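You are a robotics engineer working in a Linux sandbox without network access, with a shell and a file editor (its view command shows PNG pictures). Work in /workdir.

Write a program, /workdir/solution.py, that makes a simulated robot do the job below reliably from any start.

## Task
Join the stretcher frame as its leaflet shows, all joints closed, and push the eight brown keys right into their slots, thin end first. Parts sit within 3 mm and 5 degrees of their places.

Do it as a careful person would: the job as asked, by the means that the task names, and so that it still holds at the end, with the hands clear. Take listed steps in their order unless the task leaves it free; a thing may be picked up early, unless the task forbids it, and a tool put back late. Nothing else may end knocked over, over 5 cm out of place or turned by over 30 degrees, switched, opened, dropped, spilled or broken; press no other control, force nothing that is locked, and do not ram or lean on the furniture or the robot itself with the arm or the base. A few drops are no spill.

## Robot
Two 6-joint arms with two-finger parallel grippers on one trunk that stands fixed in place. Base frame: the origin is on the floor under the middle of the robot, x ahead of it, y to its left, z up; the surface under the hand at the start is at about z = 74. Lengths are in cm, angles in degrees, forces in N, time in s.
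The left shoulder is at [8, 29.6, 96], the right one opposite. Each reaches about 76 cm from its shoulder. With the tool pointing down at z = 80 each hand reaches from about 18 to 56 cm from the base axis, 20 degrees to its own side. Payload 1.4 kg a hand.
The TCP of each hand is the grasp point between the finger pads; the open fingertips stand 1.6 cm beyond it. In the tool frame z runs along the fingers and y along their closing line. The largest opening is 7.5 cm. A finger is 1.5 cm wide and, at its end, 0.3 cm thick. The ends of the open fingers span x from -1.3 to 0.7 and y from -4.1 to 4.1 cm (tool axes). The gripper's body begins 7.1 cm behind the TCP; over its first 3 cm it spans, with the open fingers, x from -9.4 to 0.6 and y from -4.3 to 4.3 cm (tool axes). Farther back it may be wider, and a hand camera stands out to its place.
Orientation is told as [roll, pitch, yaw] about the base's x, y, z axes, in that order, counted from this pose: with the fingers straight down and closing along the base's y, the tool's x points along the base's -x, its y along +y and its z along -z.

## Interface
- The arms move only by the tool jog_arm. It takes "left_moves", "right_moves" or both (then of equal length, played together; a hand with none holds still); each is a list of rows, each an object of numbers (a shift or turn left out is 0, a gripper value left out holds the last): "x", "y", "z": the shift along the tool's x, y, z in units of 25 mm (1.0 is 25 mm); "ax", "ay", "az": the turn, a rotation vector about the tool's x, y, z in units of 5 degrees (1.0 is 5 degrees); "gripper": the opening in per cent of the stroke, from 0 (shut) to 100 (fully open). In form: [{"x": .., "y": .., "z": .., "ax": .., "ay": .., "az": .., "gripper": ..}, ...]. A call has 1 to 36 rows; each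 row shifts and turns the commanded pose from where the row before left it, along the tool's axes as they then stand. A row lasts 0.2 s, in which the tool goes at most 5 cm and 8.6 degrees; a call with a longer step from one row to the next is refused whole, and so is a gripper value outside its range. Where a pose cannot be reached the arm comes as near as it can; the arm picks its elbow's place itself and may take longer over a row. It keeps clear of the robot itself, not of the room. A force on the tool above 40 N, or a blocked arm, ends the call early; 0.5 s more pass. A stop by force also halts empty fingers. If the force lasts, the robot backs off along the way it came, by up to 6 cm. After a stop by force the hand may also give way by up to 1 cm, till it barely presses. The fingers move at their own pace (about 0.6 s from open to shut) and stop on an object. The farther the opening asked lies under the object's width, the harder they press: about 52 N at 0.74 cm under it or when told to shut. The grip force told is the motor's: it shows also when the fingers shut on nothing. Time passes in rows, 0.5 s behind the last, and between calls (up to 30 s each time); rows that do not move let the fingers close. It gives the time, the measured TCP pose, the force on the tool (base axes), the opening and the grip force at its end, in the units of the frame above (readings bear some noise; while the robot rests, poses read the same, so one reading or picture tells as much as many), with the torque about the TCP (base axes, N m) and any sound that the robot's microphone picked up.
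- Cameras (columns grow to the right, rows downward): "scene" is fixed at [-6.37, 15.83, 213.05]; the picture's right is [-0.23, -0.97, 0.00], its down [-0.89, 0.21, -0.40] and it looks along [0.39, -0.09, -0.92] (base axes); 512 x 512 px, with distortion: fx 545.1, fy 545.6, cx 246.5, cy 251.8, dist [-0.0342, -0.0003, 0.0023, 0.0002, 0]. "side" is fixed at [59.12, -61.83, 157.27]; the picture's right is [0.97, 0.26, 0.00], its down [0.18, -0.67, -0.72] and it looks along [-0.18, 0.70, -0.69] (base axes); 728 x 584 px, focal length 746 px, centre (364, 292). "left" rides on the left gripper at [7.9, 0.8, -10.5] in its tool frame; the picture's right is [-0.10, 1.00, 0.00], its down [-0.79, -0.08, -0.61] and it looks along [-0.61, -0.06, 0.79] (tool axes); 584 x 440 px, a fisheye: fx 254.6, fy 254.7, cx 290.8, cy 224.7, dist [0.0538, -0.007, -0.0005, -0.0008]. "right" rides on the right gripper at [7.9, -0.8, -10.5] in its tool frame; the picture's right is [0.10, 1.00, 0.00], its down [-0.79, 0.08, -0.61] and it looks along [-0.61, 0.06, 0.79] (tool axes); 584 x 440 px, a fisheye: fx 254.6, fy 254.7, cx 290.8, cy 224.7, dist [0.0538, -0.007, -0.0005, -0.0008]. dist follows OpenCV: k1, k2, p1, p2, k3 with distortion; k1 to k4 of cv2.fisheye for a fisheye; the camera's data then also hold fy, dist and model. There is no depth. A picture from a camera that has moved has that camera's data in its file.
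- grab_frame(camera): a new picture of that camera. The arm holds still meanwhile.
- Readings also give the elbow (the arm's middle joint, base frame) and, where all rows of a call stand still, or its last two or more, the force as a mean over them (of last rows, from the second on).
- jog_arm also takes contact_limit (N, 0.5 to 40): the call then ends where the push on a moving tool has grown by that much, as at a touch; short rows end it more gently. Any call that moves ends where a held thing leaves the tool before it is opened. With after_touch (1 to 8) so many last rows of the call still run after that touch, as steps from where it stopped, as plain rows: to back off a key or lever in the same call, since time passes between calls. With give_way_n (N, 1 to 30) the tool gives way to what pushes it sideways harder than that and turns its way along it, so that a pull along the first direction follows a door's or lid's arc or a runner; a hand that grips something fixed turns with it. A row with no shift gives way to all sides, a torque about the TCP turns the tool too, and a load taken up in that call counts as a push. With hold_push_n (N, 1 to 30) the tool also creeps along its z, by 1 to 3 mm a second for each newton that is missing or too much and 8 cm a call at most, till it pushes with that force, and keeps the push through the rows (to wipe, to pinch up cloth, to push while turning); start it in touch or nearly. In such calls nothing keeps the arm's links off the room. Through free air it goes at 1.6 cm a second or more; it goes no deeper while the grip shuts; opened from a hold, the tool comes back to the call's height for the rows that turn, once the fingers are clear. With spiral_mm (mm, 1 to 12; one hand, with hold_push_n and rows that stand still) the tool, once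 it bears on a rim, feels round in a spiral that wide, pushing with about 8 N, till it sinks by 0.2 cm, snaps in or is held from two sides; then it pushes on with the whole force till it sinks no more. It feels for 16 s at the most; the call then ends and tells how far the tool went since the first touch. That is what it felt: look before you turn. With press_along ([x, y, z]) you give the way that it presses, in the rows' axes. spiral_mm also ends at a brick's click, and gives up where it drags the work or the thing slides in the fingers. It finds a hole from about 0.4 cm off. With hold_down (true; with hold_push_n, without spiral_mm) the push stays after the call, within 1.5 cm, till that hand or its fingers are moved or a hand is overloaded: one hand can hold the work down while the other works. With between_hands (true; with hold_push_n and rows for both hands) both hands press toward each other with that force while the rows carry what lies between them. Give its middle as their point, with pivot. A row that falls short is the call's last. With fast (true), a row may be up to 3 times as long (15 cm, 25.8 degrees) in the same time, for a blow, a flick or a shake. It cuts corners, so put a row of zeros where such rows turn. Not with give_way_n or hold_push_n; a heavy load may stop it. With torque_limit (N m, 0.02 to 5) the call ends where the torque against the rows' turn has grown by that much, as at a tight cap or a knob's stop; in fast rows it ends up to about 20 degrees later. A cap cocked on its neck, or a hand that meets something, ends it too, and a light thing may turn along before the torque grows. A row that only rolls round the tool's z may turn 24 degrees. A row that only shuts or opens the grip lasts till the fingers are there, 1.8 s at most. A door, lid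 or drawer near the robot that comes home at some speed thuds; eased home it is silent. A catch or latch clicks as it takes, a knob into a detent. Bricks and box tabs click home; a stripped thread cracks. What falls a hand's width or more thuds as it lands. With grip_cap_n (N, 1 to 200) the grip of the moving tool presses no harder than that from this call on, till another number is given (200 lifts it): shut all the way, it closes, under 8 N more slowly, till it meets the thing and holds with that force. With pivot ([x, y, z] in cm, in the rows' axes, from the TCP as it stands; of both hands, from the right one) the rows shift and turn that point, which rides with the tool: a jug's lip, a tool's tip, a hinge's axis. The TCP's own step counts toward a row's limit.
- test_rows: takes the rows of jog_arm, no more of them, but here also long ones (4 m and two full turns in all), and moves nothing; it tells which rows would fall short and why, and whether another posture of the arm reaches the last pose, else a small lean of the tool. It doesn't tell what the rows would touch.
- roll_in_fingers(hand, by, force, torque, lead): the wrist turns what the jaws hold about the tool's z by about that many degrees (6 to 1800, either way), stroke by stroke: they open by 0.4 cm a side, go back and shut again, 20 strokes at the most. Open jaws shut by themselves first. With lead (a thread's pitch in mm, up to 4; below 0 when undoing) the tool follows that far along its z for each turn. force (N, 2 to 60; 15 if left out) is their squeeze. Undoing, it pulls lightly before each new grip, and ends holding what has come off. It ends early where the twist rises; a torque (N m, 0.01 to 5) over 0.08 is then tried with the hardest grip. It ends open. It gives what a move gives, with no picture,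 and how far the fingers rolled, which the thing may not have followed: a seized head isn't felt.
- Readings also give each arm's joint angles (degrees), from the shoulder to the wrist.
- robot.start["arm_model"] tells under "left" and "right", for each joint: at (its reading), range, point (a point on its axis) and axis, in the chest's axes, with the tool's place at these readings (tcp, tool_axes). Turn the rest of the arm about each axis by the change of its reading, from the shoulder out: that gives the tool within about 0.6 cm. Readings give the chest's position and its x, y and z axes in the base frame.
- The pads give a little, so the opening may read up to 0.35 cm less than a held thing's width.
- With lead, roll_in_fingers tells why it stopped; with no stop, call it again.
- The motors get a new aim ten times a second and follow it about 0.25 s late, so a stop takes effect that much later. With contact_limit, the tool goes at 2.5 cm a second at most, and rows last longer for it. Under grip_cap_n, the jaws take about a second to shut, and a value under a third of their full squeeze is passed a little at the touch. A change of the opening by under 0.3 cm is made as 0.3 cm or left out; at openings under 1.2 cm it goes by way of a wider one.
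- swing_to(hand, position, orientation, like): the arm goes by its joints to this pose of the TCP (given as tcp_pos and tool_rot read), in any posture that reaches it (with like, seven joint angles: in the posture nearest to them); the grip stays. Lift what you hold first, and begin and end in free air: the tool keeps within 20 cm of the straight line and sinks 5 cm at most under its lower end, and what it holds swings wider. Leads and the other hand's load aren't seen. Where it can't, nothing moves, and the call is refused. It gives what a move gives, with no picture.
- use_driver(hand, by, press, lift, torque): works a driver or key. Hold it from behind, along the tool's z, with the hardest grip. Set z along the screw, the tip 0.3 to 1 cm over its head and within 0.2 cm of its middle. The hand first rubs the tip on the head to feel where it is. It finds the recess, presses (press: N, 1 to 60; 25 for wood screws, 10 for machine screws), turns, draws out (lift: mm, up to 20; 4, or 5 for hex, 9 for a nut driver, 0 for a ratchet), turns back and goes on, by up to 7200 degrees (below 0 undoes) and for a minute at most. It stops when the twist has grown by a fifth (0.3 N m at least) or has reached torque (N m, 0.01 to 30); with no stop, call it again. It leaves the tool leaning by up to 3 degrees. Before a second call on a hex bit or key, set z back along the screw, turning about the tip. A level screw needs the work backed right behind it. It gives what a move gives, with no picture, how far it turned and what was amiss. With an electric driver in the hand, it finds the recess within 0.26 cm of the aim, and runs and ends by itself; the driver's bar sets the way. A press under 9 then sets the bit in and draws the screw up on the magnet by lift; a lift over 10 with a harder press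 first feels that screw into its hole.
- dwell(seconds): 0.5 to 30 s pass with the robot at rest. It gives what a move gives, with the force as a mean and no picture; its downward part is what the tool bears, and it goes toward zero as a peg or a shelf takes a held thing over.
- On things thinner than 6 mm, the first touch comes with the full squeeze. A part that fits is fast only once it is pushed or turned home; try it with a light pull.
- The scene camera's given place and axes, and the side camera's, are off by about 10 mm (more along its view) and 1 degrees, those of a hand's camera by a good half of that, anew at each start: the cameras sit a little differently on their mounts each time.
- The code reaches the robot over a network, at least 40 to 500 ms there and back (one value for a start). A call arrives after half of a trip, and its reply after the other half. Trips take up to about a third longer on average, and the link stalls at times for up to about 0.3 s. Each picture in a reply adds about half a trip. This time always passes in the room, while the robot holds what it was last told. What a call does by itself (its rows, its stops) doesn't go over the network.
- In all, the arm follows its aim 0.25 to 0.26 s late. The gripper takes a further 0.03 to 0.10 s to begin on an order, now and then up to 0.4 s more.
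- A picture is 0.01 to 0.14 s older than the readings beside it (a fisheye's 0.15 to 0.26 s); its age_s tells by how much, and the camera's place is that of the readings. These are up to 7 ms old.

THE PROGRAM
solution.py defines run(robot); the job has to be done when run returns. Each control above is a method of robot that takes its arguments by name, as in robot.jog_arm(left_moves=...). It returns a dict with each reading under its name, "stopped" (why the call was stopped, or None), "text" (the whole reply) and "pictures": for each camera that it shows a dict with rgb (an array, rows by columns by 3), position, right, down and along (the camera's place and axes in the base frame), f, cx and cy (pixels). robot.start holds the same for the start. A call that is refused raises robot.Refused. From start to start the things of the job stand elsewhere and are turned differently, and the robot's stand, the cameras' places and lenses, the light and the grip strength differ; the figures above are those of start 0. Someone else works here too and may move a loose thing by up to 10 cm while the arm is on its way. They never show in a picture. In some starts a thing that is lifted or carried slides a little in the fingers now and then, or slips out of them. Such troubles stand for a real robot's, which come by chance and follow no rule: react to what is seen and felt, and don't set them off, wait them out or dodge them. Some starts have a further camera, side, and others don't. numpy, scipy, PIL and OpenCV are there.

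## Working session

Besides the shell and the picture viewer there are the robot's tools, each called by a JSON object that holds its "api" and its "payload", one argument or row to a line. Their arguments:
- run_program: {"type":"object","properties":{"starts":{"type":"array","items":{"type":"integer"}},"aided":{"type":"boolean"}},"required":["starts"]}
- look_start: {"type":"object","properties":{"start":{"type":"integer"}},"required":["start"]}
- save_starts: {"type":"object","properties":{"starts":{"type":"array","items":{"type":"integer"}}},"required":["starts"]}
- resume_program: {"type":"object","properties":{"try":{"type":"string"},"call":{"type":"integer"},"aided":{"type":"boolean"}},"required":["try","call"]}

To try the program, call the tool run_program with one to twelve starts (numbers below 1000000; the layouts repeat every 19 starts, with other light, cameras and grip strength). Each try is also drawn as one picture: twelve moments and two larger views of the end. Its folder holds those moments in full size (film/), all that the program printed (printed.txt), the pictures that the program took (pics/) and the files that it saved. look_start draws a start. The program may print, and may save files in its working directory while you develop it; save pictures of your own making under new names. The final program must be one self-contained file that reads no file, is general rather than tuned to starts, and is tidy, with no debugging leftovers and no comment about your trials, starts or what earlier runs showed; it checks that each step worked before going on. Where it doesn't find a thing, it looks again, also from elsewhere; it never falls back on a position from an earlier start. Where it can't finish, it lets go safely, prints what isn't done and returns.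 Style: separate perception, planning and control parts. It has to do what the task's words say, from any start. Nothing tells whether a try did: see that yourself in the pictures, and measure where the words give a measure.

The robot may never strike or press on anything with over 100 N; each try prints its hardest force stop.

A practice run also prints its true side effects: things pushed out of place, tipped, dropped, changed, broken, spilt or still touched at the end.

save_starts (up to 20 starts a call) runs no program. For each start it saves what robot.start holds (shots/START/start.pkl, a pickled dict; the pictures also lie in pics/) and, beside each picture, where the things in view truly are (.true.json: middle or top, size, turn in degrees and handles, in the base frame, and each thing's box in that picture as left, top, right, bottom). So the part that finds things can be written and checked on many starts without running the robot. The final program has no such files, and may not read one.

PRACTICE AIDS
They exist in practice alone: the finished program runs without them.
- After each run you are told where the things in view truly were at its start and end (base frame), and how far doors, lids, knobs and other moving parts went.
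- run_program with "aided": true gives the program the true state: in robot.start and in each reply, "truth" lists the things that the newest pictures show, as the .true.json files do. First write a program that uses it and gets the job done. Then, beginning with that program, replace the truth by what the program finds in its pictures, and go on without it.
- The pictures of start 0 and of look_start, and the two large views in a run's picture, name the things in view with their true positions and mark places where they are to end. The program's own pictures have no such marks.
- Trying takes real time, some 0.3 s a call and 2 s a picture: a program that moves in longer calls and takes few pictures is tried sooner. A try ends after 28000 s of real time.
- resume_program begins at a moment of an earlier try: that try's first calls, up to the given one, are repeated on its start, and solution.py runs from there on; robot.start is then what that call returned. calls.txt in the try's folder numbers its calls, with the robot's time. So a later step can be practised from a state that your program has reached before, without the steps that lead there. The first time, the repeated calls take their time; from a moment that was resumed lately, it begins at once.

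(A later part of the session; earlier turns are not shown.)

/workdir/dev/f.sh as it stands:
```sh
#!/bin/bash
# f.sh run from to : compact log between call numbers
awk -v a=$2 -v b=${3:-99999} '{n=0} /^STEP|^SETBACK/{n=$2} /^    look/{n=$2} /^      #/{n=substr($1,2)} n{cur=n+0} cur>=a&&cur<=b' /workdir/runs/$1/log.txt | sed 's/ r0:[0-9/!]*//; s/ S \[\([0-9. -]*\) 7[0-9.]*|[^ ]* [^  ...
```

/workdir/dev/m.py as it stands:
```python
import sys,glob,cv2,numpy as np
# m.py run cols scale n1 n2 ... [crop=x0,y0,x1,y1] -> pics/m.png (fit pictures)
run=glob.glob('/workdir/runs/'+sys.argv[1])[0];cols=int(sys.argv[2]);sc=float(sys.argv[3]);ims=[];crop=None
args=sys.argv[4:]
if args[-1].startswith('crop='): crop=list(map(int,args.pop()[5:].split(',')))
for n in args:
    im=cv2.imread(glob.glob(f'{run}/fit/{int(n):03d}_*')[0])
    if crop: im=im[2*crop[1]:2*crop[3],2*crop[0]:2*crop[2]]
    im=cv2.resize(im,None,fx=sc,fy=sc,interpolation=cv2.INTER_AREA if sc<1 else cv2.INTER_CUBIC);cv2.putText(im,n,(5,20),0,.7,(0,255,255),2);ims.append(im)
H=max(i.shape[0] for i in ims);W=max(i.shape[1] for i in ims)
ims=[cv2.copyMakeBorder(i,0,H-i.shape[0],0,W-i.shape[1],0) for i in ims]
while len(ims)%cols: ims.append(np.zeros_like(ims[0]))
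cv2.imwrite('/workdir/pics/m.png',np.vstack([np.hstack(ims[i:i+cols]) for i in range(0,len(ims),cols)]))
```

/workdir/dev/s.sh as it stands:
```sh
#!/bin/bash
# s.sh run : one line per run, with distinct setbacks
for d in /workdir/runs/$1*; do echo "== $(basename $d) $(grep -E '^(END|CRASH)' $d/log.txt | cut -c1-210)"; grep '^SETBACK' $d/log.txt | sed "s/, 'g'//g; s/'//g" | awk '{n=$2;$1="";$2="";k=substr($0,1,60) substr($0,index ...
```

{"api": "run_program", "payload": {
  "starts": [38,39,40,41,42,43,44,45,46,47,48,49],
  "aided": true
}}

```text
start 38: the program ran to its end; ended at 1545 s after 1007 calls; force stops 0; side effects: none; picture: runs/035_start38/film.png
truly, at the start (base frame, cm): stamped stretcher bar middle [63.6, 36.6, 75.7], turned -105.0 degrees; long stretcher bar middle [31.4, 15.6, 75.7], turned 93.0 degrees; short stretcher bar middle [50.4, 9.7, 75.7], turned 176.0 degrees; short stretcher bar middle [48.7, 46.9, 75.7], turned -33.0 degrees; cross brace middle [45.0, 23.0, 75.7], turned 84.0 degrees; canvas key middle [39.1, -7.5, 75.9], turned -177.0 degrees; canvas key middle [39.5, -15.5, 75.9], turned -177.0 degrees; canvas key middle [44.3, -7.2, 75.9], turned -177.0 degrees; canvas key middle [44.7, -15.2, 75.9], turned -177.0 degrees; canvas key middle [49.5, -7.0, 75.9], turned -177.0 degrees; canvas key middle [49.9, -14.9, 75.9], turned -177.0 degrees; canvas key middle [54.6, -6.7, 75.9], turned -177.0 degrees; canvas key middle [55.0, -14.7, 75.9], turned -177.0 degrees; paint box middle [48.8, -42.0, 75.3], turned -90.0 degrees; green small tube middle [49.4, -35.4, 75.4], turned -90.0 degrees; yellow small tube middle [49.4, -48.6, 75.4], turned 90.0 degrees
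truly, at the end (base frame, cm): stamped stretcher bar middle [50.5, 27.4, 75.7], turned -87.0 degrees; long stretcher bar middle [33.7, 26.5, 75.7], turned 93.0 degrees; short stretcher bar middle [43.0, 8.5, 75.7], turned 93.0 degrees; short stretcher bar middle [41.1, 45.3, 75.7], turned -87.0 degrees; cross brace middle [42.1, 26.9, 75.7], turned 93.0 degrees; canvas key middle [36.1, 13.4, 75.7], turned 93.0 degrees; canvas key middle [39.8, 10.1, 75.7], turned -178.0 degrees; canvas key middle [49.5, 14.1, 75.7], turned -87.0 degrees; canvas key middle [38.0, 43.4, 75.7], turned 4.0 degrees; canvas key middle [48.0, 40.5, 75.7], turned -87.0 degrees; canvas key middle [46.1, 10.4, 75.7], turned -175.0 degrees; canvas key middle [34.7, 39.8, 75.7], turned 92.0 degrees; canvas key middle [44.4, 43.8, 75.7], turned 3.0 degrees; dipper cup middle [34.0, 61.5, 75.7], turned 90.0 degrees; dipper cup middle [42.0, 61.5, 75.7], turned 90.0 degrees; head rail middle [34.0, 73.5, 74.6], turned -90.0 degrees

start 39: the program ran to its end; ended at 1937 s after 1196 calls; force stops 0; side effects: none; picture: runs/035_start39/film.png
truly, at the start (base frame, cm): stamped stretcher bar middle [67.3, 9.3, 75.7], turned 89.0 degrees; long stretcher bar middle [45.0, 16.0, 75.7], turned 68.0 degrees; short stretcher bar middle [73.8, 50.9, 75.7], turned -7.0 degrees; short stretcher bar middle [49.1, 55.6, 75.7], turned 87.0 degrees; cross brace middle [50.2, 43.2, 75.7], turned 89.0 degrees; canvas key middle [39.6, -10.9, 75.9], turned 180.0 degrees; canvas key middle [39.6, -18.9, 75.9], turned 180.0 degrees; canvas key middle [44.8, -10.9, 75.9], turned 180.0 degrees; canvas key middle [44.8, -18.9, 75.9], turned 180.0 degrees; canvas key middle [50.0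, -10.9, 75.9], turned 180.0 degrees; canvas key middle [50.0, -18.9, 75.9], turned 180.0 degrees; canvas key middle [55.2, -11.0, 75.9], turned 180.0 degrees; canvas key middle [55.2, -19.0, 75.9], turned 180.0 degrees; paint box middle [53.8, -42.0, 75.3], turned -90.0 degrees; yellow small tube middle [54.4, -48.6, 75.4], turned 90.0 degrees; green small tube middle [54.4, -35.4, 75.4], turned -90.0 degrees
truly, at the end (base frame, cm): stamped stretcher bar middle [55.4, 26.7, 75.7], turned -88.0 degrees; long stretcher bar middle [38.5, 26.2, 75.7], turned 92.0 degrees; short stretcher bar middle [46.4, 44.8, 75.7], turned -88.0 degrees; short stretcher bar middle [47.4, 8.0, 75.7], turned 92.0 degrees; cross brace middle [46.9, 26.4, 75.7], turned 92.0 degrees; canvas key middle [39.9, 39.4, 75.7], turned 91.0 degrees; canvas key middle [43.3, 43.0, 75.7], turned 4.0 degrees; canvas key middle [40.6, 13.1, 75.7], turned 91.0 degrees; canvas key middle [44.1, 9.6, 75.7], turned -178.0 degrees; canvas key middle [53.3, 39.9, 75.7], turned -88.0 degrees; canvas key middle [50.5, 9.8, 75.7], turned -178.0 degrees; canvas key middle [54.0, 13.5, 75.7], turned -88.0 degrees; canvas key middle [49.6, 43.3, 75.7], turned 2.0 degrees; dipper cup middle [39.0, 61.5, 75.7], turned 90.0 degrees; dipper cup middle [47.0, 61.5, 75.7], turned 90.0 degrees; head rail middle [39.0, 73.5, 74.6], turned -90.0 degrees
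Stopped: a part can't be found

start 40: the program ran to its end; ended at 1486 s after 887 calls; force stops 0; side effects: none; picture: runs/035_start40/film.png
truly, at the start (base frame, cm): stamped stretcher bar middle [61.9, 2.1, 75.7], turned -91.0 degrees; long stretcher bar middle [34.0, 1.1, 75.7], turned 90.0 degrees; short stretcher bar middle [48.1, -5.4, 75.7], turned 64.0 degrees; short stretcher bar middle [43.1, 34.0, 75.7], turned 103.0 degrees; cross brace middle [64.7, 32.3, 75.7], turned 132.0 degrees; canvas key middle [39.5, -25.9, 75.9], turned -178.0 degrees; canvas key middle [39.7, -33.9, 75.9], turned -178.0 degrees; canvas key middle [44.7, -25.7, 75.9], turned -178.0 degrees; canvas key middle [44.9, -33.7, 75.9], turned -178.0 degrees; canvas key middle [49.9, -25.6, 75.9], turned -178.0 degrees; canvas key middle [50.1, -33.5, 75.9], turned -178.0 degrees; canvas key middle [55.1, -25.4, 75.9], turned -178.0 degrees; canvas key middle [55.3, -33.4, 75.9], turned -178.0 degrees; key rest middle [47.4, -30.1, 74.8], turned -88.0 degrees; green small tube middle [49.4, -50.4, 75.4], turned -90.0 degrees; dipper cup middle [34.0, 46.5, 75.7], turned 90.0 degrees
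truly, at the end (base frame, cm): stamped stretcher bar middle [51.4, 3.6, 75.7], turned -89.0 degrees; long stretcher bar middle [34.5, 3.4, 75.7], turned 91.0 degrees; short stretcher bar middle [43.1, -14.9, 75.7], turned 91.0 degrees; short stretcher bar middle [42.7, 21.9, 75.7], turned -89.0 degrees; cross brace middle [42.9, 3.5, 75.7], turned 91.0 degrees; canvas key middle [36.3, -9.8, 75.7], turned 91.0 degrees; canvas key middle [39.9, -13.2, 75.7], turned -180.0 degrees; canvas key middle [49.7, -9.6, 75.7], turned -90.0 degrees; canvas key middle [46.3, -13.1, 75.7], turned -179.0 degrees; canvas key middle [49.5, 16.8, 75.7], turned -89.0 degrees; canvas key middle [39.5, 20.2, 75.7], turned 2.0 degrees; canvas key middle [36.0, 16.6, 75.7], turned 90.0 degrees; canvas key middle [45.9, 20.3, 75.7], turned 1.0 degrees; dipper cup middle [34.0, 46.5, 75.7], turned 90.0 degrees; head rail middle [34.0, 58.5, 74.6], turned -90.0 degrees; star knob middle [41.5, 55.0, 74.7], turned 90.0 degrees

start 41: the program ran to its end; ended at 1356 s after 836 calls; force stops 0; side effects: none; picture: runs/035_start41/film.png
truly, at the start (base frame, cm): stamped stretcher bar middle [54.6, 14.2, 75.7], turned -89.0 degrees; long stretcher bar middle [25.6, 5.6, 75.7], turned 88.0 degrees; short stretcher bar middle [39.2, 13.3, 75.7], turned 83.0 degrees; short stretcher bar middle [34.6, 39.1, 75.7], turned -111.0 degrees; cross brace middle [55.2, 39.6, 75.7], turned -93.0 degrees; canvas key middle [36.1, -10.6, 75.9], turned 177.0 degrees; canvas key middle [35.7, -18.6, 75.9], turned 177.0 degrees; canvas key middle [41.3, -10.9, 75.9], turned 177.0 degrees; canvas key middle [40.9, -18.9, 75.9], turned 177.0 degrees; canvas key middle [46.5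, -11.2, 75.9], turned 177.0 degrees; canvas key middle [46.1, -19.2, 75.9], turned 177.0 degrees; canvas key middle [51.7, -11.5, 75.9], turned 177.0 degrees; canvas key middle [51.3, -19.5, 75.9], turned 177.0 degrees; paint box middle [43.8, -47.0, 75.3], turned -90.0 degrees; green small tube middle [44.4, -40.4, 75.4], turned -90.0 degrees; yellow small tube middle [44.4, -53.6, 75.4], turned 90.0 degrees
truly, at the end (base frame, cm): stamped stretcher bar middle [45.6, 16.6, 75.7], turned -87.0 degrees; long stretcher bar middle [28.8, 15.7, 75.7], turned 93.0 degrees; short stretcher bar middle [38.2, -2.3, 75.7], turned 93.0 degrees; short stretcher bar middle [36.2, 34.5, 75.7], turned -87.0 degrees; cross brace middle [37.2, 16.1, 75.7], turned -87.0 degrees; canvas key middle [31.3, 2.6, 75.7], turned 94.0 degrees; canvas key middle [35.0, -0.7, 75.7], turned -178.0 degrees; canvas key middle [43.2, 29.7, 75.7], turned -87.0 degrees; canvas key middle [41.3, -0.4, 75.7], turned -176.0 degrees; canvas key middle [44.7, 3.3, 75.7], turned -87.0 degrees; canvas key middle [33.1, 32.6, 75.7], turned 5.0 degrees; canvas key middle [29.9, 28.9, 75.7], turned 93.0 degrees; canvas key middle [39.5, 33.0, 75.7], turned 3.0 degrees; dipper cup middle [29.0, 56.5, 75.7], turned 90.0 degrees; dipper cup middle [37.0, 56.5, 75.7], turned 90.0 degrees; head rail middle [29.0, 68.5, 74.6], turned -90.0 degrees

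start 42: the program ran to its end; ended at 1772 s after 993 calls; force stops 0; side effects: none; picture: runs/035_start42/film.png
truly, at the start (base frame, cm): stamped stretcher bar middle [62.2, 9.4, 75.7], turned -90.0 degrees; long stretcher bar middle [30.7, 12.2, 75.7], turned 89.0 degrees; short stretcher bar middle [38.9, 43.3, 75.7], turned -110.0 degrees; short stretcher bar middle [59.9, 43.5, 75.7], turned 18.0 degrees; cross brace middle [45.5, 16.6, 75.7], turned -25.0 degrees; canvas key middle [38.3, -7.8, 75.9], turned -175.0 degrees; canvas key middle [39.0, -15.8, 75.9], turned -175.0 degrees; canvas key middle [43.5, -7.4, 75.9], turned -175.0 degrees; canvas key middle [44.1, -15.4, 75.9], turned -175.0 degrees; canvas key middle [48.7, -7.0, 75.9], turned -175.0 degrees; canvas key middle [49.3, -15.0, 75.9], turned -175.0 degrees; canvas key middle [53.9, -6.6, 75.9], turned -175.0 degrees; canvas key middle [54.5, -14.6, 75.9], turned -175.0 degrees; paint box middle [48.8, -42.0, 75.3], turned -90.0 degrees; yellow small tube middle [49.4, -48.6, 75.4], turned 90.0 degrees; green small tube middle [49.4, -35.4, 75.4], turned -90.0 degrees
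truly, at the end (base frame, cm): stamped stretcher bar middle [50.8, 22.4, 75.7], turned -88.0 degrees; long stretcher bar middle [34.0, 21.8, 75.7], turned 92.0 degrees; short stretcher bar middle [41.7, 40.4, 75.7], turned -88.0 degrees; short stretcher bar middle [43.2, 3.7, 75.7], turned 92.0 degrees; cross brace middle [42.4, 22.1, 75.7], turned -88.0 degrees; canvas key middle [36.2, 8.6, 75.7], turned 92.0 degrees; canvas key middle [38.6, 38.6, 75.7], turned 3.0 degrees; canvas key middle [35.2, 35.0, 75.7], turned 93.0 degrees; canvas key middle [39.9, 5.3, 75.7], turned -178.0 degrees; canvas key middle [48.5, 35.5, 75.7], turned -88.0 degrees; canvas key middle [46.2, 5.6, 75.7], turned -177.0 degrees; canvas key middle [49.6, 9.1, 75.7], turned -88.0 degrees; canvas key middle [44.9, 38.9, 75.7], turned 2.0 degrees; dipper cup middle [34.0, 61.5, 75.7], turned 90.0 degrees; dipper cup middle [42.0, 61.5, 75.7], turned 90.0 degrees; head rail middle [34.0, 73.5, 74.6], turned -90.0 degrees

start 43: the program ran to its end; ended at 2070 s after 1070 calls; force stops 0; side effects: none; picture: runs/035_start43/film.png
truly, at the start (base frame, cm): stamped stretcher bar middle [69.1, -4.3, 75.7], turned 99.0 degrees; long stretcher bar middle [30.4, -2.4, 75.7], turned 88.0 degrees; short stretcher bar middle [54.7, 20.3, 75.7], turned 92.0 degrees; short stretcher bar middle [44.7, 30.9, 75.7], turned 92.0 degrees; cross brace middle [52.6, 3.3, 75.7], turned 142.0 degrees; canvas key middle [40.7, -23.6, 75.9], turned -156.0 degrees; canvas key middle [44.0, -30.9, 75.9], turned -156.0 degrees; canvas key middle [45.5, -21.5, 75.9], turned -156.0 degrees; canvas key middle [48.7, -28.8, 75.9], turned -156.0 degrees; canvas key middle [50.2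, -19.4, 75.9], turned -156.0 degrees; canvas key middle [53.5, -26.7, 75.9], turned -156.0 degrees; canvas key middle [55.0, -17.3, 75.9], turned -156.0 degrees; canvas key middle [58.2, -24.6, 75.9], turned -156.0 degrees; green small tube middle [49.4, -55.4, 75.4], turned -90.0 degrees; paint box middle [48.8, -62.0, 75.3], turned -90.0 degrees; yellow small tube middle [49.4, -68.6, 75.4], turned 90.0 degrees
truly, at the end (base frame, cm): stamped stretcher bar middle [50.7, 17.7, 75.7], turned -87.0 degrees; long stretcher bar middle [33.9, 16.7, 75.7], turned 93.0 degrees; short stretcher bar middle [41.2, 35.6, 75.7], turned -87.0 degrees; short stretcher bar middle [43.4, -1.2, 75.7], turned 93.0 degrees; cross brace middle [42.3, 17.2, 75.7], turned 93.0 degrees; canvas key middle [34.9, 30.0, 75.7], turned 92.0 degrees; canvas key middle [44.5, 34.1, 75.7], turned 3.0 degrees; canvas key middle [36.4, 3.7, 75.7], turned 94.0 degrees; canvas key middle [38.1, 33.6, 75.7], turned 4.0 degrees; canvas key middle [49.7, 4.4, 75.7], turned -87.0 degrees; canvas key middle [40.1, 0.3, 75.7], turned -178.0 degrees; canvas key middle [48.2, 30.7, 75.7], turned -87.0 degrees; canvas key middle [46.5, 0.7, 75.7], turned -176.0 degrees; head rail middle [34.0, 53.5, 74.6], turned -90.0 degrees; dipper cup middle [34.0, 41.5, 75.7], turned 90.0 degrees; star knob middle [41.5, 50.0, 74.7], turned 90.0 degrees

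start 44: the program ran to its end; ended at 1994 s after 1066 calls; force stops 0; side effects: none; picture: runs/035_start44/film.png
truly, at the start (base frame, cm): stamped stretcher bar middle [66.9, 24.5, 75.7], turned 98.0 degrees; long stretcher bar middle [33.9, 18.3, 75.7], turned 89.0 degrees; short stretcher bar middle [53.2, 30.2, 75.7], turned -28.0 degrees; short stretcher bar middle [37.5, 44.5, 75.7], turned 76.0 degrees; cross brace middle [45.4, 11.0, 75.7], turned -52.0 degrees; canvas key middle [35.9, -13.0, 75.9], turned -159.0 degrees; canvas key middle [38.7, -20.5, 75.9], turned -159.0 degrees; canvas key middle [40.8, -11.2, 75.9], turned -159.0 degrees; canvas key middle [43.6, -18.7, 75.9], turned -159.0 degrees; canvas key middle [45.6, -9.3, 75.9], turned -159.0 degrees; canvas key middle [48.4, -16.8, 75.9], turned -159.0 degrees; canvas key middle [50.5, -7.5, 75.9], turned -159.0 degrees; canvas key middle [53.3, -15.0, 75.9], turned -159.0 degrees; green small tube middle [49.4, -40.4, 75.4], turned -90.0 degrees; paint box middle [48.8, -47.0, 75.3], turned -90.0 degrees; yellow small tube middle [49.4, -53.6, 75.4], turned 90.0 degrees
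truly, at the end (base frame, cm): stamped stretcher bar middle [51.3, 25.6, 75.7], turned -89.0 degrees; long stretcher bar middle [34.5, 25.4, 75.7], turned 91.0 degrees; short stretcher bar middle [43.1, 7.1, 75.7], turned 91.0 degrees; short stretcher bar middle [42.7, 43.9, 75.7], turned -89.0 degrees; cross brace middle [42.9, 25.5, 75.7], turned -89.0 degrees; canvas key middle [36.0, 38.7, 75.7], turned 91.0 degrees; canvas key middle [45.9, 42.3, 75.7], turned 1.0 degrees; canvas key middle [36.4, 12.3, 75.7], turned 91.0 degrees; canvas key middle [39.5, 42.2, 75.7], turned 1.0 degrees; canvas key middle [49.7, 12.4, 75.7], turned -89.0 degrees; canvas key middle [39.9, 8.8, 75.7], turned 179.0 degrees; canvas key middle [49.5, 38.8, 75.7], turned -89.0 degrees; canvas key middle [46.3, 8.9, 75.7], turned -180.0 degrees; dipper cup middle [34.0, 56.5, 75.7], turned 90.0 degrees; head rail middle [34.0, 68.5, 74.6], turned -90.0 degrees; dipper cup middle [41.8, 56.8, 75.7], turned 88.0 degrees

start 45: the program ran to its end; ended at 1683 s after 1008 calls; force stops 0; side effects: none; picture: runs/035_start45/film.png
truly, at the start (base frame, cm): stamped stretcher bar middle [64.6, -0.4, 75.7], turned 100.0 degrees; long stretcher bar middle [31.4, 14.6, 75.7], turned 93.0 degrees; short stretcher bar middle [39.6, 47.5, 75.7], turned 125.0 degrees; short stretcher bar middle [52.6, 12.4, 75.7], turned -25.0 degrees; cross brace middle [59.8, 40.8, 75.7], turned -109.0 degrees; canvas key middle [38.2, -10.6, 75.9], turned 180.0 degrees; canvas key middle [38.2, -18.6, 75.9], turned 180.0 degrees; canvas key middle [43.4, -10.6, 75.9], turned 180.0 degrees; canvas key middle [43.4, -18.6, 75.9], turned 180.0 degrees; canvas key middle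 [48.6, -10.7, 75.9], turned 180.0 degrees; canvas key middle [48.6, -18.7, 75.9], turned 180.0 degrees; canvas key middle [53.8, -10.7, 75.9], turned 180.0 degrees; canvas key middle [53.8, -18.7, 75.9], turned 180.0 degrees; key rest middle [46.0, -15.1, 74.8], turned -90.0 degrees; green small tube middle [49.4, -35.4, 75.4], turned -90.0 degrees; black small tube middle [54.6, -35.4, 75.4], turned -90.0 degrees
truly, at the end (base frame, cm): stamped stretcher bar middle [50.2, 26.2, 75.7], turned -88.0 degrees; long stretcher bar middle [33.3, 25.5, 75.7], turned 92.0 degrees; short stretcher bar middle [41.2, 44.3, 75.7], turned -88.0 degrees; short stretcher bar middle [42.3, 7.5, 75.7], turned 92.0 degrees; cross brace middle [41.8, 25.9, 75.7], turned -88.0 degrees; canvas key middle [35.5, 12.4, 75.7], turned 92.0 degrees; canvas key middle [39.1, 9.0, 75.7], turned -178.0 degrees; canvas key middle [48.9, 13.0, 75.7], turned -90.0 degrees; canvas key middle [38.1, 42.4, 75.7], turned 3.0 degrees; canvas key middle [48.1, 39.4, 75.7], turned -89.0 degrees; canvas key middle [45.5, 9.3, 75.7], turned -177.0 degrees; canvas key middle [34.7, 38.8, 75.7], turned 93.0 degrees; canvas key middle [44.4, 42.7, 75.7], turned 2.0 degrees; dipper cup middle [34.0, 61.5, 75.7], turned 90.0 degrees; dipper cup middle [42.0, 61.5, 75.7], turned 90.0 degrees; head rail middle [34.0, 73.5, 74.6], turned -90.0 degrees

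start 46: the program ran to its end; ended at 1468 s after 853 calls; force stops 0; side effects: none; picture: runs/035_start46/film.png
truly, at the start (base frame, cm): stamped stretcher bar middle [67.5, -0.3, 75.7], turned -73.0 degrees; long stretcher bar middle [35.0, 3.0, 75.7], turned 91.0 degrees; short stretcher bar middle [48.1, 29.3, 75.7], turned 157.0 degrees; short stretcher bar middle [49.3, 8.8, 75.7], turned 31.0 degrees; cross brace middle [65.0, 30.5, 75.7], turned 22.0 degrees; canvas key middle [43.7, -25.1, 75.9], turned 180.0 degrees; canvas key middle [43.7, -33.1, 75.9], turned -180.0 degrees; canvas key middle [48.9, -25.1, 75.9], turned 180.0 degrees; canvas key middle [48.9, -33.1, 75.9], turned -180.0 degrees; canvas key middle [54.1, -25.1, 75.9], turned 180.0 degrees; canvas key middle [54.1, -33.1, 75.9], turned -180.0 degrees; canvas key middle [59.3, -25.1, 75.9], turned 180.0 degrees; canvas key middle [59.3, -33.1, 75.9], turned -180.0 degrees; dipper cup middle [39.0, 46.5, 75.7], turned 90.0 degrees; dipper cup middle [47.0, 46.5, 75.7], turned 90.0 degrees; head rail middle [39.0, 58.5, 74.6], turned -90.0 degrees
truly, at the end (base frame, cm): stamped stretcher bar middle [55.5, 2.2, 75.7], turned -88.0 degrees; long stretcher bar middle [38.7, 1.5, 75.7], turned 92.0 degrees; short stretcher bar middle [46.4, 20.3, 75.7], turned -88.0 degrees; short stretcher bar middle [47.8, -16.5, 75.7], turned 92.0 degrees; cross brace middle [47.1, 1.9, 75.7], turned 92.0 degrees; canvas key middle [40.9, -11.6, 75.7], turned 93.0 degrees; canvas key middle [44.6, -14.9, 75.7], turned 180.0 degrees; canvas key middle [54.3, -11.1, 75.7], turned -88.0 degrees; canvas key middle [50.9, -14.6, 75.7], turned -177.0 degrees; canvas key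 middle [53.4, 15.3, 75.7], turned -87.0 degrees; canvas key middle [43.3, 18.4, 75.7], turned 3.0 degrees; canvas key middle [39.9, 14.8, 75.7], turned 92.0 degrees; canvas key middle [49.7, 18.7, 75.7], turned 2.0 degrees; dipper cup middle [39.0, 46.5, 75.7], turned 90.0 degrees; head rail middle [39.0, 58.5, 74.6], turned -90.0 degrees; star knob middle [46.5, 55.0, 74.7], turned 90.0 degrees

start 47: the program ran to its end; ended at 1020 s after 524 calls; force stops 0; side effects: none; picture: runs/035_start47/film.png
truly, at the start (base frame, cm): stamped stretcher bar middle [64.3, 7.3, 75.7], turned 91.0 degrees; long stretcher bar middle [31.5, 17.7, 75.7], turned 93.0 degrees; short stretcher bar middle [47.3, 15.2, 75.7], turned 73.0 degrees; short stretcher bar middle [43.2, 47.9, 75.7], turned 102.0 degrees; cross brace middle [57.3, 39.2, 75.7], turned 76.0 degrees; canvas key middle [33.5, -15.3, 75.9], turned -174.0 degrees; canvas key middle [34.4, -23.3, 75.9], turned -174.0 degrees; canvas key middle [38.7, -14.8, 75.9], turned -174.0 degrees; canvas key middle [39.5, -22.8, 75.9], turned -174.0 degrees; canvas key middle [43.9, -14.3, 75.9], turned -174.0 degrees; canvas key middle [44.7, -22.2, 75.9], turned -174.0 degrees; canvas key middle [49.1, -13.7, 75.9], turned -174.0 degrees; canvas key middle [49.9, -21.7, 75.9], turned -174.0 degrees; paint box middle [48.8, -47.0, 75.3], turned -90.0 degrees; green small tube middle [49.4, -40.4, 75.4], turned -90.0 degrees; yellow small tube middle [49.4, -53.6, 75.4], turned 90.0 degrees
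truly, at the end (base frame, cm): stamped stretcher bar middle [52.5, 27.3, 75.7], turned -90.0 degrees; long stretcher bar middle [35.5, 27.2, 75.7], turned 91.0 degrees; short stretcher bar middle [44.2, 8.8, 75.7], turned 90.0 degrees; short stretcher bar middle [43.8, 45.6, 75.7], turned -90.0 degrees; cross brace middle [44.0, 27.2, 75.7], turned 90.0 degrees; canvas key middle [33.5, -15.3, 75.9], turned -174.0 degrees; canvas key middle [34.4, -23.3, 75.9], turned -174.0 degrees; canvas key middle [38.7, -14.8, 75.9], turned -174.0 degrees; canvas key middle [39.5, -22.8, 75.9], turned -174.0 degrees; canvas key middle [37.9, -6.7, 74.2], turned -59.0 degrees; canvas key middle [44.7, -22.2, 75.9], turned -174.0 degrees; canvas key middle [50.8, 40.5, 75.7], turned -90.0 degrees; canvas key middle [49.9, -21.7, 75.9], turned -174.0 degrees; dipper cup middle [34.0, 56.5, 75.7], turned 90.0 degrees; head rail middle [34.0, 68.5, 74.6], turned -90.0 degrees; dipper cup middle [42.0, 56.5, 75.7], turned 90.0 degrees
Stopped: a part can't be found
Not done: a joint is not closed.
Not done: 7 of the keys are not right in.

start 48: the program ran to its end; ended at 1697 s after 1034 calls; force stops 0; side effects: none; picture: runs/035_start48/film.png
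truly, at the start (base frame, cm): stamped stretcher bar middle [65.2, -2.2, 75.7], turned -80.0 degrees; long stretcher bar middle [42.9, 13.4, 75.7], turned 79.0 degrees; short stretcher bar middle [43.2, 38.5, 75.7], turned -89.0 degrees; short stretcher bar middle [40.1, 45.8, 75.7], turned 94.0 degrees; cross brace middle [72.9, 43.8, 75.7], turned 77.0 degrees; canvas key middle [34.8, -12.1, 75.9], turned 179.0 degrees; canvas key middle [34.7, -20.1, 75.9], turned 179.0 degrees; canvas key middle [40.0, -12.2, 75.9], turned 179.0 degrees; canvas key middle [39.9, -20.2, 75.9], turned 179.0 degrees; canvas key middle [45.2, -12.2, 75.9], turned 179.0 degrees; canvas key middle [45.1, -20.2, 75.9], turned 179.0 degrees; canvas key middle [50.4, -12.3, 75.9], turned 179.0 degrees; canvas key middle [50.3, -20.3, 75.9], turned 179.0 degrees; key rest middle [42.6, -16.6, 74.8], turned -91.0 degrees; green small tube middle [49.4, -40.4, 75.4], turned -90.0 degrees; black small tube middle [54.6, -40.4, 75.4], turned -90.0 degrees
truly, at the end (base frame, cm): stamped stretcher bar middle [51.2, 21.1, 75.7], turned -93.0 degrees; long stretcher bar middle [34.4, 22.1, 75.7], turned 87.0 degrees; short stretcher bar middle [43.9, 40.0, 75.7], turned -93.0 degrees; short stretcher bar middle [41.7, 3.2, 75.7], turned 87.0 degrees; cross brace middle [42.8, 21.6, 75.7], turned 87.0 degrees; canvas key middle [36.9, 35.2, 75.7], turned 86.0 degrees; canvas key middle [40.6, 38.4, 75.7], turned -2.0 degrees; canvas key middle [35.4, 8.8, 75.7], turned 87.0 degrees; canvas key middle [38.7, 5.2, 75.7], turned 174.0 degrees; canvas key middle [50.3, 34.4, 75.7], turned -93.0 degrees; canvas key middle [45.0, 4.8, 75.7], turned 177.0 degrees; canvas key middle [48.7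, 8.0, 75.7], turned -93.0 degrees; canvas key middle [46.9, 38.1, 75.7], turned -4.0 degrees; dipper cup middle [34.0, 56.5, 75.7], turned 90.0 degrees; dipper cup middle [42.0, 56.5, 75.7], turned 90.0 degrees; head rail middle [34.0, 68.5, 74.6], turned -90.0 degrees

start 49: the program ran to its end; ended at 2096 s after 1082 calls; force stops 0; side effects: none; picture: runs/035_start49/film.png
truly, at the start (base frame, cm): stamped stretcher bar middle [64.0, 10.1, 75.7], turned -79.0 degrees; long stretcher bar middle [34.3, -6.2, 75.7], turned 92.0 degrees; short stretcher bar middle [37.1, 39.2, 75.7], turned 165.0 degrees; short stretcher bar middle [49.3, 15.5, 75.7], turned 134.0 degrees; cross brace middle [58.5, 41.9, 75.7], turned 19.0 degrees; canvas key middle [43.7, -15.1, 75.9], turned 180.0 degrees; canvas key middle [43.7, -23.1, 75.9], turned -180.0 degrees; canvas key middle [48.9, -15.1, 75.9], turned 180.0 degrees; canvas key middle [48.9, -23.1, 75.9], turned -180.0 degrees; canvas key middle [54.1, -15.1, 75.9], turned 180.0 degrees; canvas key middle [54.1, -23.1, 75.9], turned -180.0 degrees; canvas key middle [59.3, -15.1, 75.9], turned 180.0 degrees; canvas key middle [59.3, -23.1, 75.9], turned -180.0 degrees; dipper cup middle [39.0, 56.5, 75.7], turned 90.0 degrees; dipper cup middle [47.0, 56.5, 75.7], turned 90.0 degrees; paint box middle [53.8, -47.0, 75.3], turned -90.0 degrees
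truly, at the end (base frame, cm): stamped stretcher bar middle [56.3, 31.0, 75.7], turned -92.0 degrees; long stretcher bar middle [39.4, 31.6, 75.7], turned 88.0 degrees; short stretcher bar middle [48.4, 49.7, 75.7], turned -92.0 degrees; short stretcher bar middle [47.2, 12.9, 75.7], turned 88.0 degrees; cross brace middle [47.8, 31.3, 75.7], turned 88.0 degrees; canvas key middle [40.7, 18.3, 75.7], turned 88.0 degrees; canvas key middle [44.1, 14.7, 75.7], turned 176.0 degrees; canvas key middle [54.2, 17.8, 75.7], turned -92.0 degrees; canvas key middle [50.5, 14.5, 75.7], turned 178.0 degrees; canvas key middle [55.0, 44.2, 75.7], turned -92.0 degrees; canvas key middle [45.2, 48.1, 75.7], turned -2.0 degrees; canvas key middle [41.6, 44.7, 75.7], turned 88.0 degrees; canvas key middle [51.6, 47.9, 75.7], turned -2.0 degrees; dipper cup middle [39.0, 56.5, 75.7], turned 90.0 degrees; head rail middle [39.0, 68.5, 74.6], turned -90.0 degrees; dipper cup middle [47.0, 56.5, 75.7], turned 90.0 degrees
```

```bash
cd /workdir; dev/s.sh 035; grep -H "^TRUE" runs/035*/log.txt | sed 's/runs.//; s/.log.txt//'; python3 dev/ks.py 035 | cut -c1-150
```

```text
== 035_start38 END 1006 s3[-0.02 -0.    0.22] s4[-0.06  0.05  0.09] b5[-0.06  0.04  0.06] L2[-0.02  0.09 -0.02] keys 2.39 2.40 2.38 2.41 2.40 2.42 2.40 2.41 1910s cpu 101
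== 035_start39 END 1195 s4[-0.11  0.08  0.39] s5[-0.03  0.2   0.31] b3[-0.1   0.14  0.38] L2[-0.11  0.14  0.12] keys 2.37 2.37 2.40 2.40 2.43 2.44 2.40 2.42 2230s cpu 129
   1x @ 417:  the key has shifted in the fingers [<genexpr>, key_up, bri[<genexpr>, key_up, bring, <lambda>, enter, seek]
   1x @ 622:  the part has moved [<genexpr>, key_up, bring, take, hover][<genexpr>, key_up, bring, take, hover]
== 035_start40 END 886 s3[0.02 0.08 0.01] s4[0.   0.08 0.12] b5[-0.02  0.1  -0.05] L2[0.03 0.1  0.08] keys 2.35 2.43 2.40 2.38 2.41 2.41 2.41 2.42 1751s cpu 104
== 035_start41 END 835 s4[-0.05  0.    0.11] s5[-0.02  0.06  0.3 ] b3[-0.06  0.06  0.16] L2[-0.06  0.08  0.1 ] keys 2.44 2.44 2.43 2.43 2.42 2.43 2.41 2.42 1707s cpu 101
== 035_start42 END 992 s3[ 0.04  0.   -0.05] s4[ 0.01  0.02 -0.14] b5[ 0.02  0.02 -0.13] L2[0.07 0.13 0.12] keys 2.37 2.36 2.41 2.41 2.41 2.41 2.38 2.40 1992s cpu 107
== 035_start43 END 1069 s3[0.02 0.   0.04] s5[ 0.06  0.05 -0.09] b4[ 0.02  0.   -0.13] L1[0.12 0.1  0.13] keys 2.32 2.43 2.40 2.07 2.43 2.42 2.40 2.40 2212s cpu 119
== 035_start44 END 1065 s3[0.03 0.07 0.02] s4[ 0.02  0.13 -0.03] b5[-0.05  0.06 -0.08] L1[ 0.03  0.14 -0.07] keys 2.36 2.36 2.38 2.41 2.41 2.39 2.40 2.40 2146s cpu 110
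   1x @ 124:  the part has moved [<genexpr>, join, bring, take, hover][<genexpr>, join, bring, take, hover]
   1x @ 417:  stopped in row 4 (left hand): the held thing left the tool[<genexpr>, key_up, bring, <lambda>, enter, seek, grip, send]
== 035_start45 END 1007 s4[-0.08  0.08  0.5 ] s5[-0.07  0.    0.47] b3[-0.12  0.01  0.34] L2[-0.14  0.11  0.03] keys 2.37 2.41 2.41 2.40 2.41 2.42 2.39 2.39 2026s cpu 108
   1x @ 64:  the part has moved [<genexpr>, join, bring, bring, take, h[<genexpr>, join, bring, bring, take, hover]
== 035_start46 END 852 s3[-0.01  0.09  0.24] s5[-0.03  0.05  0.23] b4[0.01 0.03 0.2 ] L2[-0.07  0.15  0.06] keys 2.29 2.36 2.40 2.41 2.40 2.38 2.40 2.40 1743s cpu 97
== 035_start47 END 523 s3[0.01 0.26 0.17] s5[-0.03  0.09  0.17] b4[-0.05  0.2   0.14] L2[-0.01  0.24  0.49] keys 2.42 1153s cpu 64
   1x @ 97:  left hand out of reach, approached as far as the arm can [[<genexpr>, join, bring, carry, move, play, send]
== 035_start48 END 1033 s4[-0.01  0.06  0.13] s5[-0.02  0.06  0.11] b3[-0.07  0.11 -0.05] L2[-0.01  0.14  0.02] keys 2.36 2.40 2.32 2.39 2.40 2.39 2.40 2.41 1970s cpu 112
   1x @ 232:  left hand out of reach, approached as far as the arm can [[<genexpr>, join, bring, lay, set_down, withdraw, move, play, send]
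   1x @ 453:  the part has moved [<genexpr>, key_up, bring, take, hover][<genexpr>, key_up, bring, take, hover]
== 035_start49 END 1081 s3[ 0.02  0.07 -0.12] s4[ 0.04  0.02 -0.3 ] b5[-0.    0.04 -0.1 ] L2[ 0.05  0.09 -0.05] keys 2.42 2.41 2.43 2.42 2.42 2.41 2.42 2.42 2172s cpu 110
   1x @ 49:  the part has moved [<genexpr>, join, bring, bring, take, h[<genexpr>, join, bring, bring, take, hover]
   1x @ 78:  the bar lies on another face [<genexpr>, join, bring, take[<genexpr>, join, bring, take, feel_side]
   1x @ 93:  the bar lies on another face [<genexpr>, right_bars, bring[<genexpr>, right_bars, bring, take, feel_side]
035_start38:TRUE gap 0.02 rack 0.03
035_start39:TRUE gap 0.11 rack -0.04
035_start40:TRUE gap 0.10 rack 0.02
035_start41:TRUE gap 0.02 rack -0.01
035_start42:TRUE gap 0.01 rack 0.09
035_start43:TRUE gap 0.03 rack 0.00
035_start44:TRUE gap 0.00 rack 0.02
035_start45:TRUE gap 0.11 rack -0.19
035_start46:TRUE gap 0.01 rack -0.06
035_start47:TRUE gap 0.20 rack -0.08
035_start48:TRUE gap 0.03 rack -0.00
035_start49:TRUE gap 0.11 rack 0.05
('flip0', 'long', '') fail/ok [4, 20]
('flip0', 'short', '3.2') fail/ok [0, 6]
('flip1', 'long', '') fail/ok [0, 22]
('flip1', 'short', '-3.2') fail/ok [0, 22]
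('flip1', 'short', '3.2') fail/ok [0, 16]
035_start39 left flip0 p0 S 13.2 1 -- [-0.24  0.04  0.04] [ 0.2  -0.19 -0.12] roll/pitch 0.2 0.2
035_start39 left flip0 p0 S 13.2 2 -- [-0.2  -0.1   0.05] [ 0.13 -0.22 -0.09] roll/pitch 0.0 -3.2
035_start42 left flip0 p0 S -13.2 1 -- [-0.22 -0.02 -0.02] [0.16 0.06 0.06] roll/pitch 0.2 -0.0
035_start42 left flip0 p0 S -13.2 2 OK [-0.19 -0.18 -0.04] [ 0.41 -0.07 -0.02] roll/pitch 0.2 -2.1
035_start43 left flip0 p0 S -13.2 1 -- [-0.3  -0.15 -0.03] [0.11 0.05 0.03] roll/pitch -0.0 -0.1
035_start43 left flip0 p0 S -13.2 2 OK [-0.35 -0.2  -0.05] [ 0.53 -0.22 -0.28] roll/pitch -0.2 -2.0
035_start49 left flip0 p7 S -13.2 1 -- [-0.15  0.02  0.21] [ 0.21 -0.06  0.07] roll/pitch 0.3 -1.0
035_start49 left flip0 p7 S -13.2 2 OK [-0.35 -0.17 -0.24] [ 0.48 -0.25 -0.08] roll/pitch 0.6 -3.1
```

```bash
cd /workdir && grep -n "^STEP" runs/035_start47/log.txt | awk '{print $2}' | tr '\n' ' '; echo; grep -n "LOST" runs/035_start47/log.txt | head -3 | cut -c1-200;  grep -n "LOST" runs/035_start39/log.txt | awk '{print $3,$NF}' | tr '\n' ' ' | cut -c1-900
```

```text
0 3 5 8 11 13 16 18 20 22 25 27 30 32 34 36 53 71 87 107 131 148 164 205 221 250 269 300 304 317 321 361 365 365 394 429 446 468 471 473 475 477 479 481 483 485 487 489 491 494 497 499 501 503 506 508 510 513 516 518 520 522 
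9:    look 5 right 0.6s r0:255/319 S1:90/116 L2:160/206! s3:86/89! b4:80/85! LOST s5
662:    look 468 right 0.5s r0:277/340 S1:134/142! L2:95/108 s3:41/50 s5:6/8 LOST b4
667:    look 471 left 0.4s r0:60/62 S1:249/288 L2:336/354 s3:138/141 s5:117/117 LOST b4
622 k13 624 k13 1140 s5 1143 s5 1145 s5 1147 s5 1149 s5 1151 s5 1153 s5 1155 s5 1157 s5 1159 s5 1161 s5 1163 s5 1166 s5 1169 s5 1171 s5 1173 s5 1175 s5 1178 s5 1180 s5 1182 s5 1185 s5 1188 s5 1190 s5 1192 s5 1194 s5 
```

```bash
cd /workdir && W=190 dev/f.sh 035_start47 446 476 | grep -v "^#"; W=190 dev/f.sh 035_start39 1128 1148 | grep -v "^#"; python3 dev/m.py 035_start47 2 0.6 468 471
```

```text
look 446 left 0.2s S1:134/142 L2:158/158 s3:117/125 
STEP 446 t=806.3 s3[-0.01  0.26  0.3 ] s5[-0.18  0.03  0.12] b4[-0.12  0.16  0.18] L2[-0.04  0.25  0.53] keys 2.40
bring k8[43.63 -15.47 75.87|-0.0 0.0 -84.8]
take k8[43.63 -15.47 75.87|-0.0 0.0 -84.8] right hold(at-1.9 flip0 p0 sk0)
look 449 right 0.2s b4:7/7! 
look 452 right 0.2s b4:7/7! 
look 453 right 0.2s b4:7/7! 
look 459 right 0.2s b4:7/7! k8:28/28
held k8 [43.48 -15.53 77.11|0.1 -0.2 -86.1] grip [-2.02 -0.04 1.34|180.0 0.1 -178.6] T[43.8,-14.3,77.2] -175.0
look 461 right 0.3s L2:85/94 s3:47/54 b4:16/18 k8:27/28
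held k8 [37.76 -7.96 75.67|-0.3 0.1 29.5] grip [-2.02 -0.05 1.33|180.0 0.1 -178.6] T[38.0,-6.9,75.7] -60.0
lay right [37.75 -7.73 74.25|0.0 0.0 30.0]
look 466 right 0.3s L2:84/94 s3:40/46 b4:10/15 
look 468 right 0.5s L2:95/108 s3:41/50 s5:6/8 LOST b4
STEP 468 t=844.5 s3[-0.01  0.28  0.27] s5[-0.12  0.03 -0.02] b4[-0.11  0.16  0.19] L2[-0.08  0.23  0.48] keys 2.40
view [44.24 26.07 74.  ]
look 471 left 0.4s S1:249/288 L2:336/354 s3:138/141 s5:117/117 LOST b4
STEP 471 t=855.4 s3[-0.02  0.28  0.21] s5[-0.13  0.05  0.17] b4[-0.15  0.19  0.25] L2[-0.1   0.24  0.56] keys 2.40
survey
look 473 scene 0.5s S1:138/169 L2:150/160 s3:54/70 s5:34/51 LOST b4
STEP 473 t=860.1 s3[-0.02  0.28  0.2 ] s5[-0.11  0.04  0.19] b4[-0.15  0.18  0.24] L2[-0.09  0.23  0.56] keys 2.40
view [44.24 26.07 74.  ]
look 475 left 0.3s S1:281/320 L2:147/188 s3:100/106 s5:43/44 k9:10/17 LOST b4
STEP 475 t=865.4 s3[0.01 0.26 0.14] s5[-0.06  0.09  0.18] b4[-0.09  0.19  0.16] L2[-0.03  0.24  0.49] keys 2.41
view [58. 15. 74.]
look 1129 left 0.3s S1:117/119 L2:129/178 b3:179/193 k7:9/16 
held S1 [54.12 26.18 75.70|-0.0 0.0 90.8] grip [3.07 0.01 0.56|-177.4 0.6 179.8] T[55.6,26.4,75.8] -89.0 RACK 0.13 gap 0.25
look 1131 left 0.2s S1:116/118 L2:134/180 b3:179/193 s5:4/6 
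held S1 [54.03 26.33 75.70|-0.0 0.0 90.8] grip [3.06 0.01 0.58|-177.5 0.8 179.8] T[55.5,26.5,75.8] -89.0 RACK 0.05 gap 0.22
look 1135 left 0.4s S1:149/152 L2:171/193 b3:158/168 s5:4/7 
STEP 1135 t=1753.6 s4[-0.09  0.19  0.08] s5[-0.06  0.16 -0.1 ] b3[-0.19  0.15  0.16] L2[-0.06  0.27  0.1 ] keys 2.37 2.37 2.40 2.40 2.42 2.43 2.40 2.42
close_up
view [45.54 42.1  76.7 ]
look 1137 left 0.3s S1:160/176 L2:141/156 b3:44/44 s5:91/119
view [46.04 10.35 76.7 ]
look 1140 right 0.7s S1:178/199 L2:128/155 b3:99/105 s4:146/149 k13:10/17 LOST s5
STEP 1140 t=1772.7 s4[-0.21  0.08  0.46] s5[-0.09  0.15  0.42] b3[-0.16  0.12  0.32] L2[-0.13  0.15  0.22] keys 2.37 2.37 2.40 2.40 2.42 2.43 2.40 2.42
view [45.39 44.45 74.  ]
look 1143 left 0.4s S1:173/214 L2:82/115 b3:45/45 LOST s5
STEP 1143 t=1784.7 s4[-0.19  0.08  0.47] s5[-0.08  0.13  0.41] b3[-0.14  0.14  0.38] L2[-0.12  0.15  0.22] keys 2.37 2.37 2.40 2.40 2.42 2.43 2.40 2.42
survey
look 1145 scene 0.4s S1:141/167 L2:98/155 b3:51/54 s4:52/56 LOST s5
STEP 1145 t=1788.5 s4[-0.18  0.08  0.47] s5[-0.08  0.16  0.4 ] b3[-0.14  0.14  0.38] L2[-0.12  0.15  0.22] keys 2.37 2.37 2.40 2.40 2.42 2.44 2.40 2.42
view [45.39 44.45 74.  ]
look 1147 left 0.5s S1:144/193 L2:79/93 b3:87/90 s4:29/29 LOST s5
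STEP 1147 t=1792.6 s4[-0.17  0.07  0.48] s5[-0.08  0.18  0.41] b3[-0.13  0.14  0.41] L2[-0.12  0.14  0.2 ] keys 2.37 2.37 2.40 2.40 2.42 2.44 2.40 2.42
view [58. 15. 74.]
```

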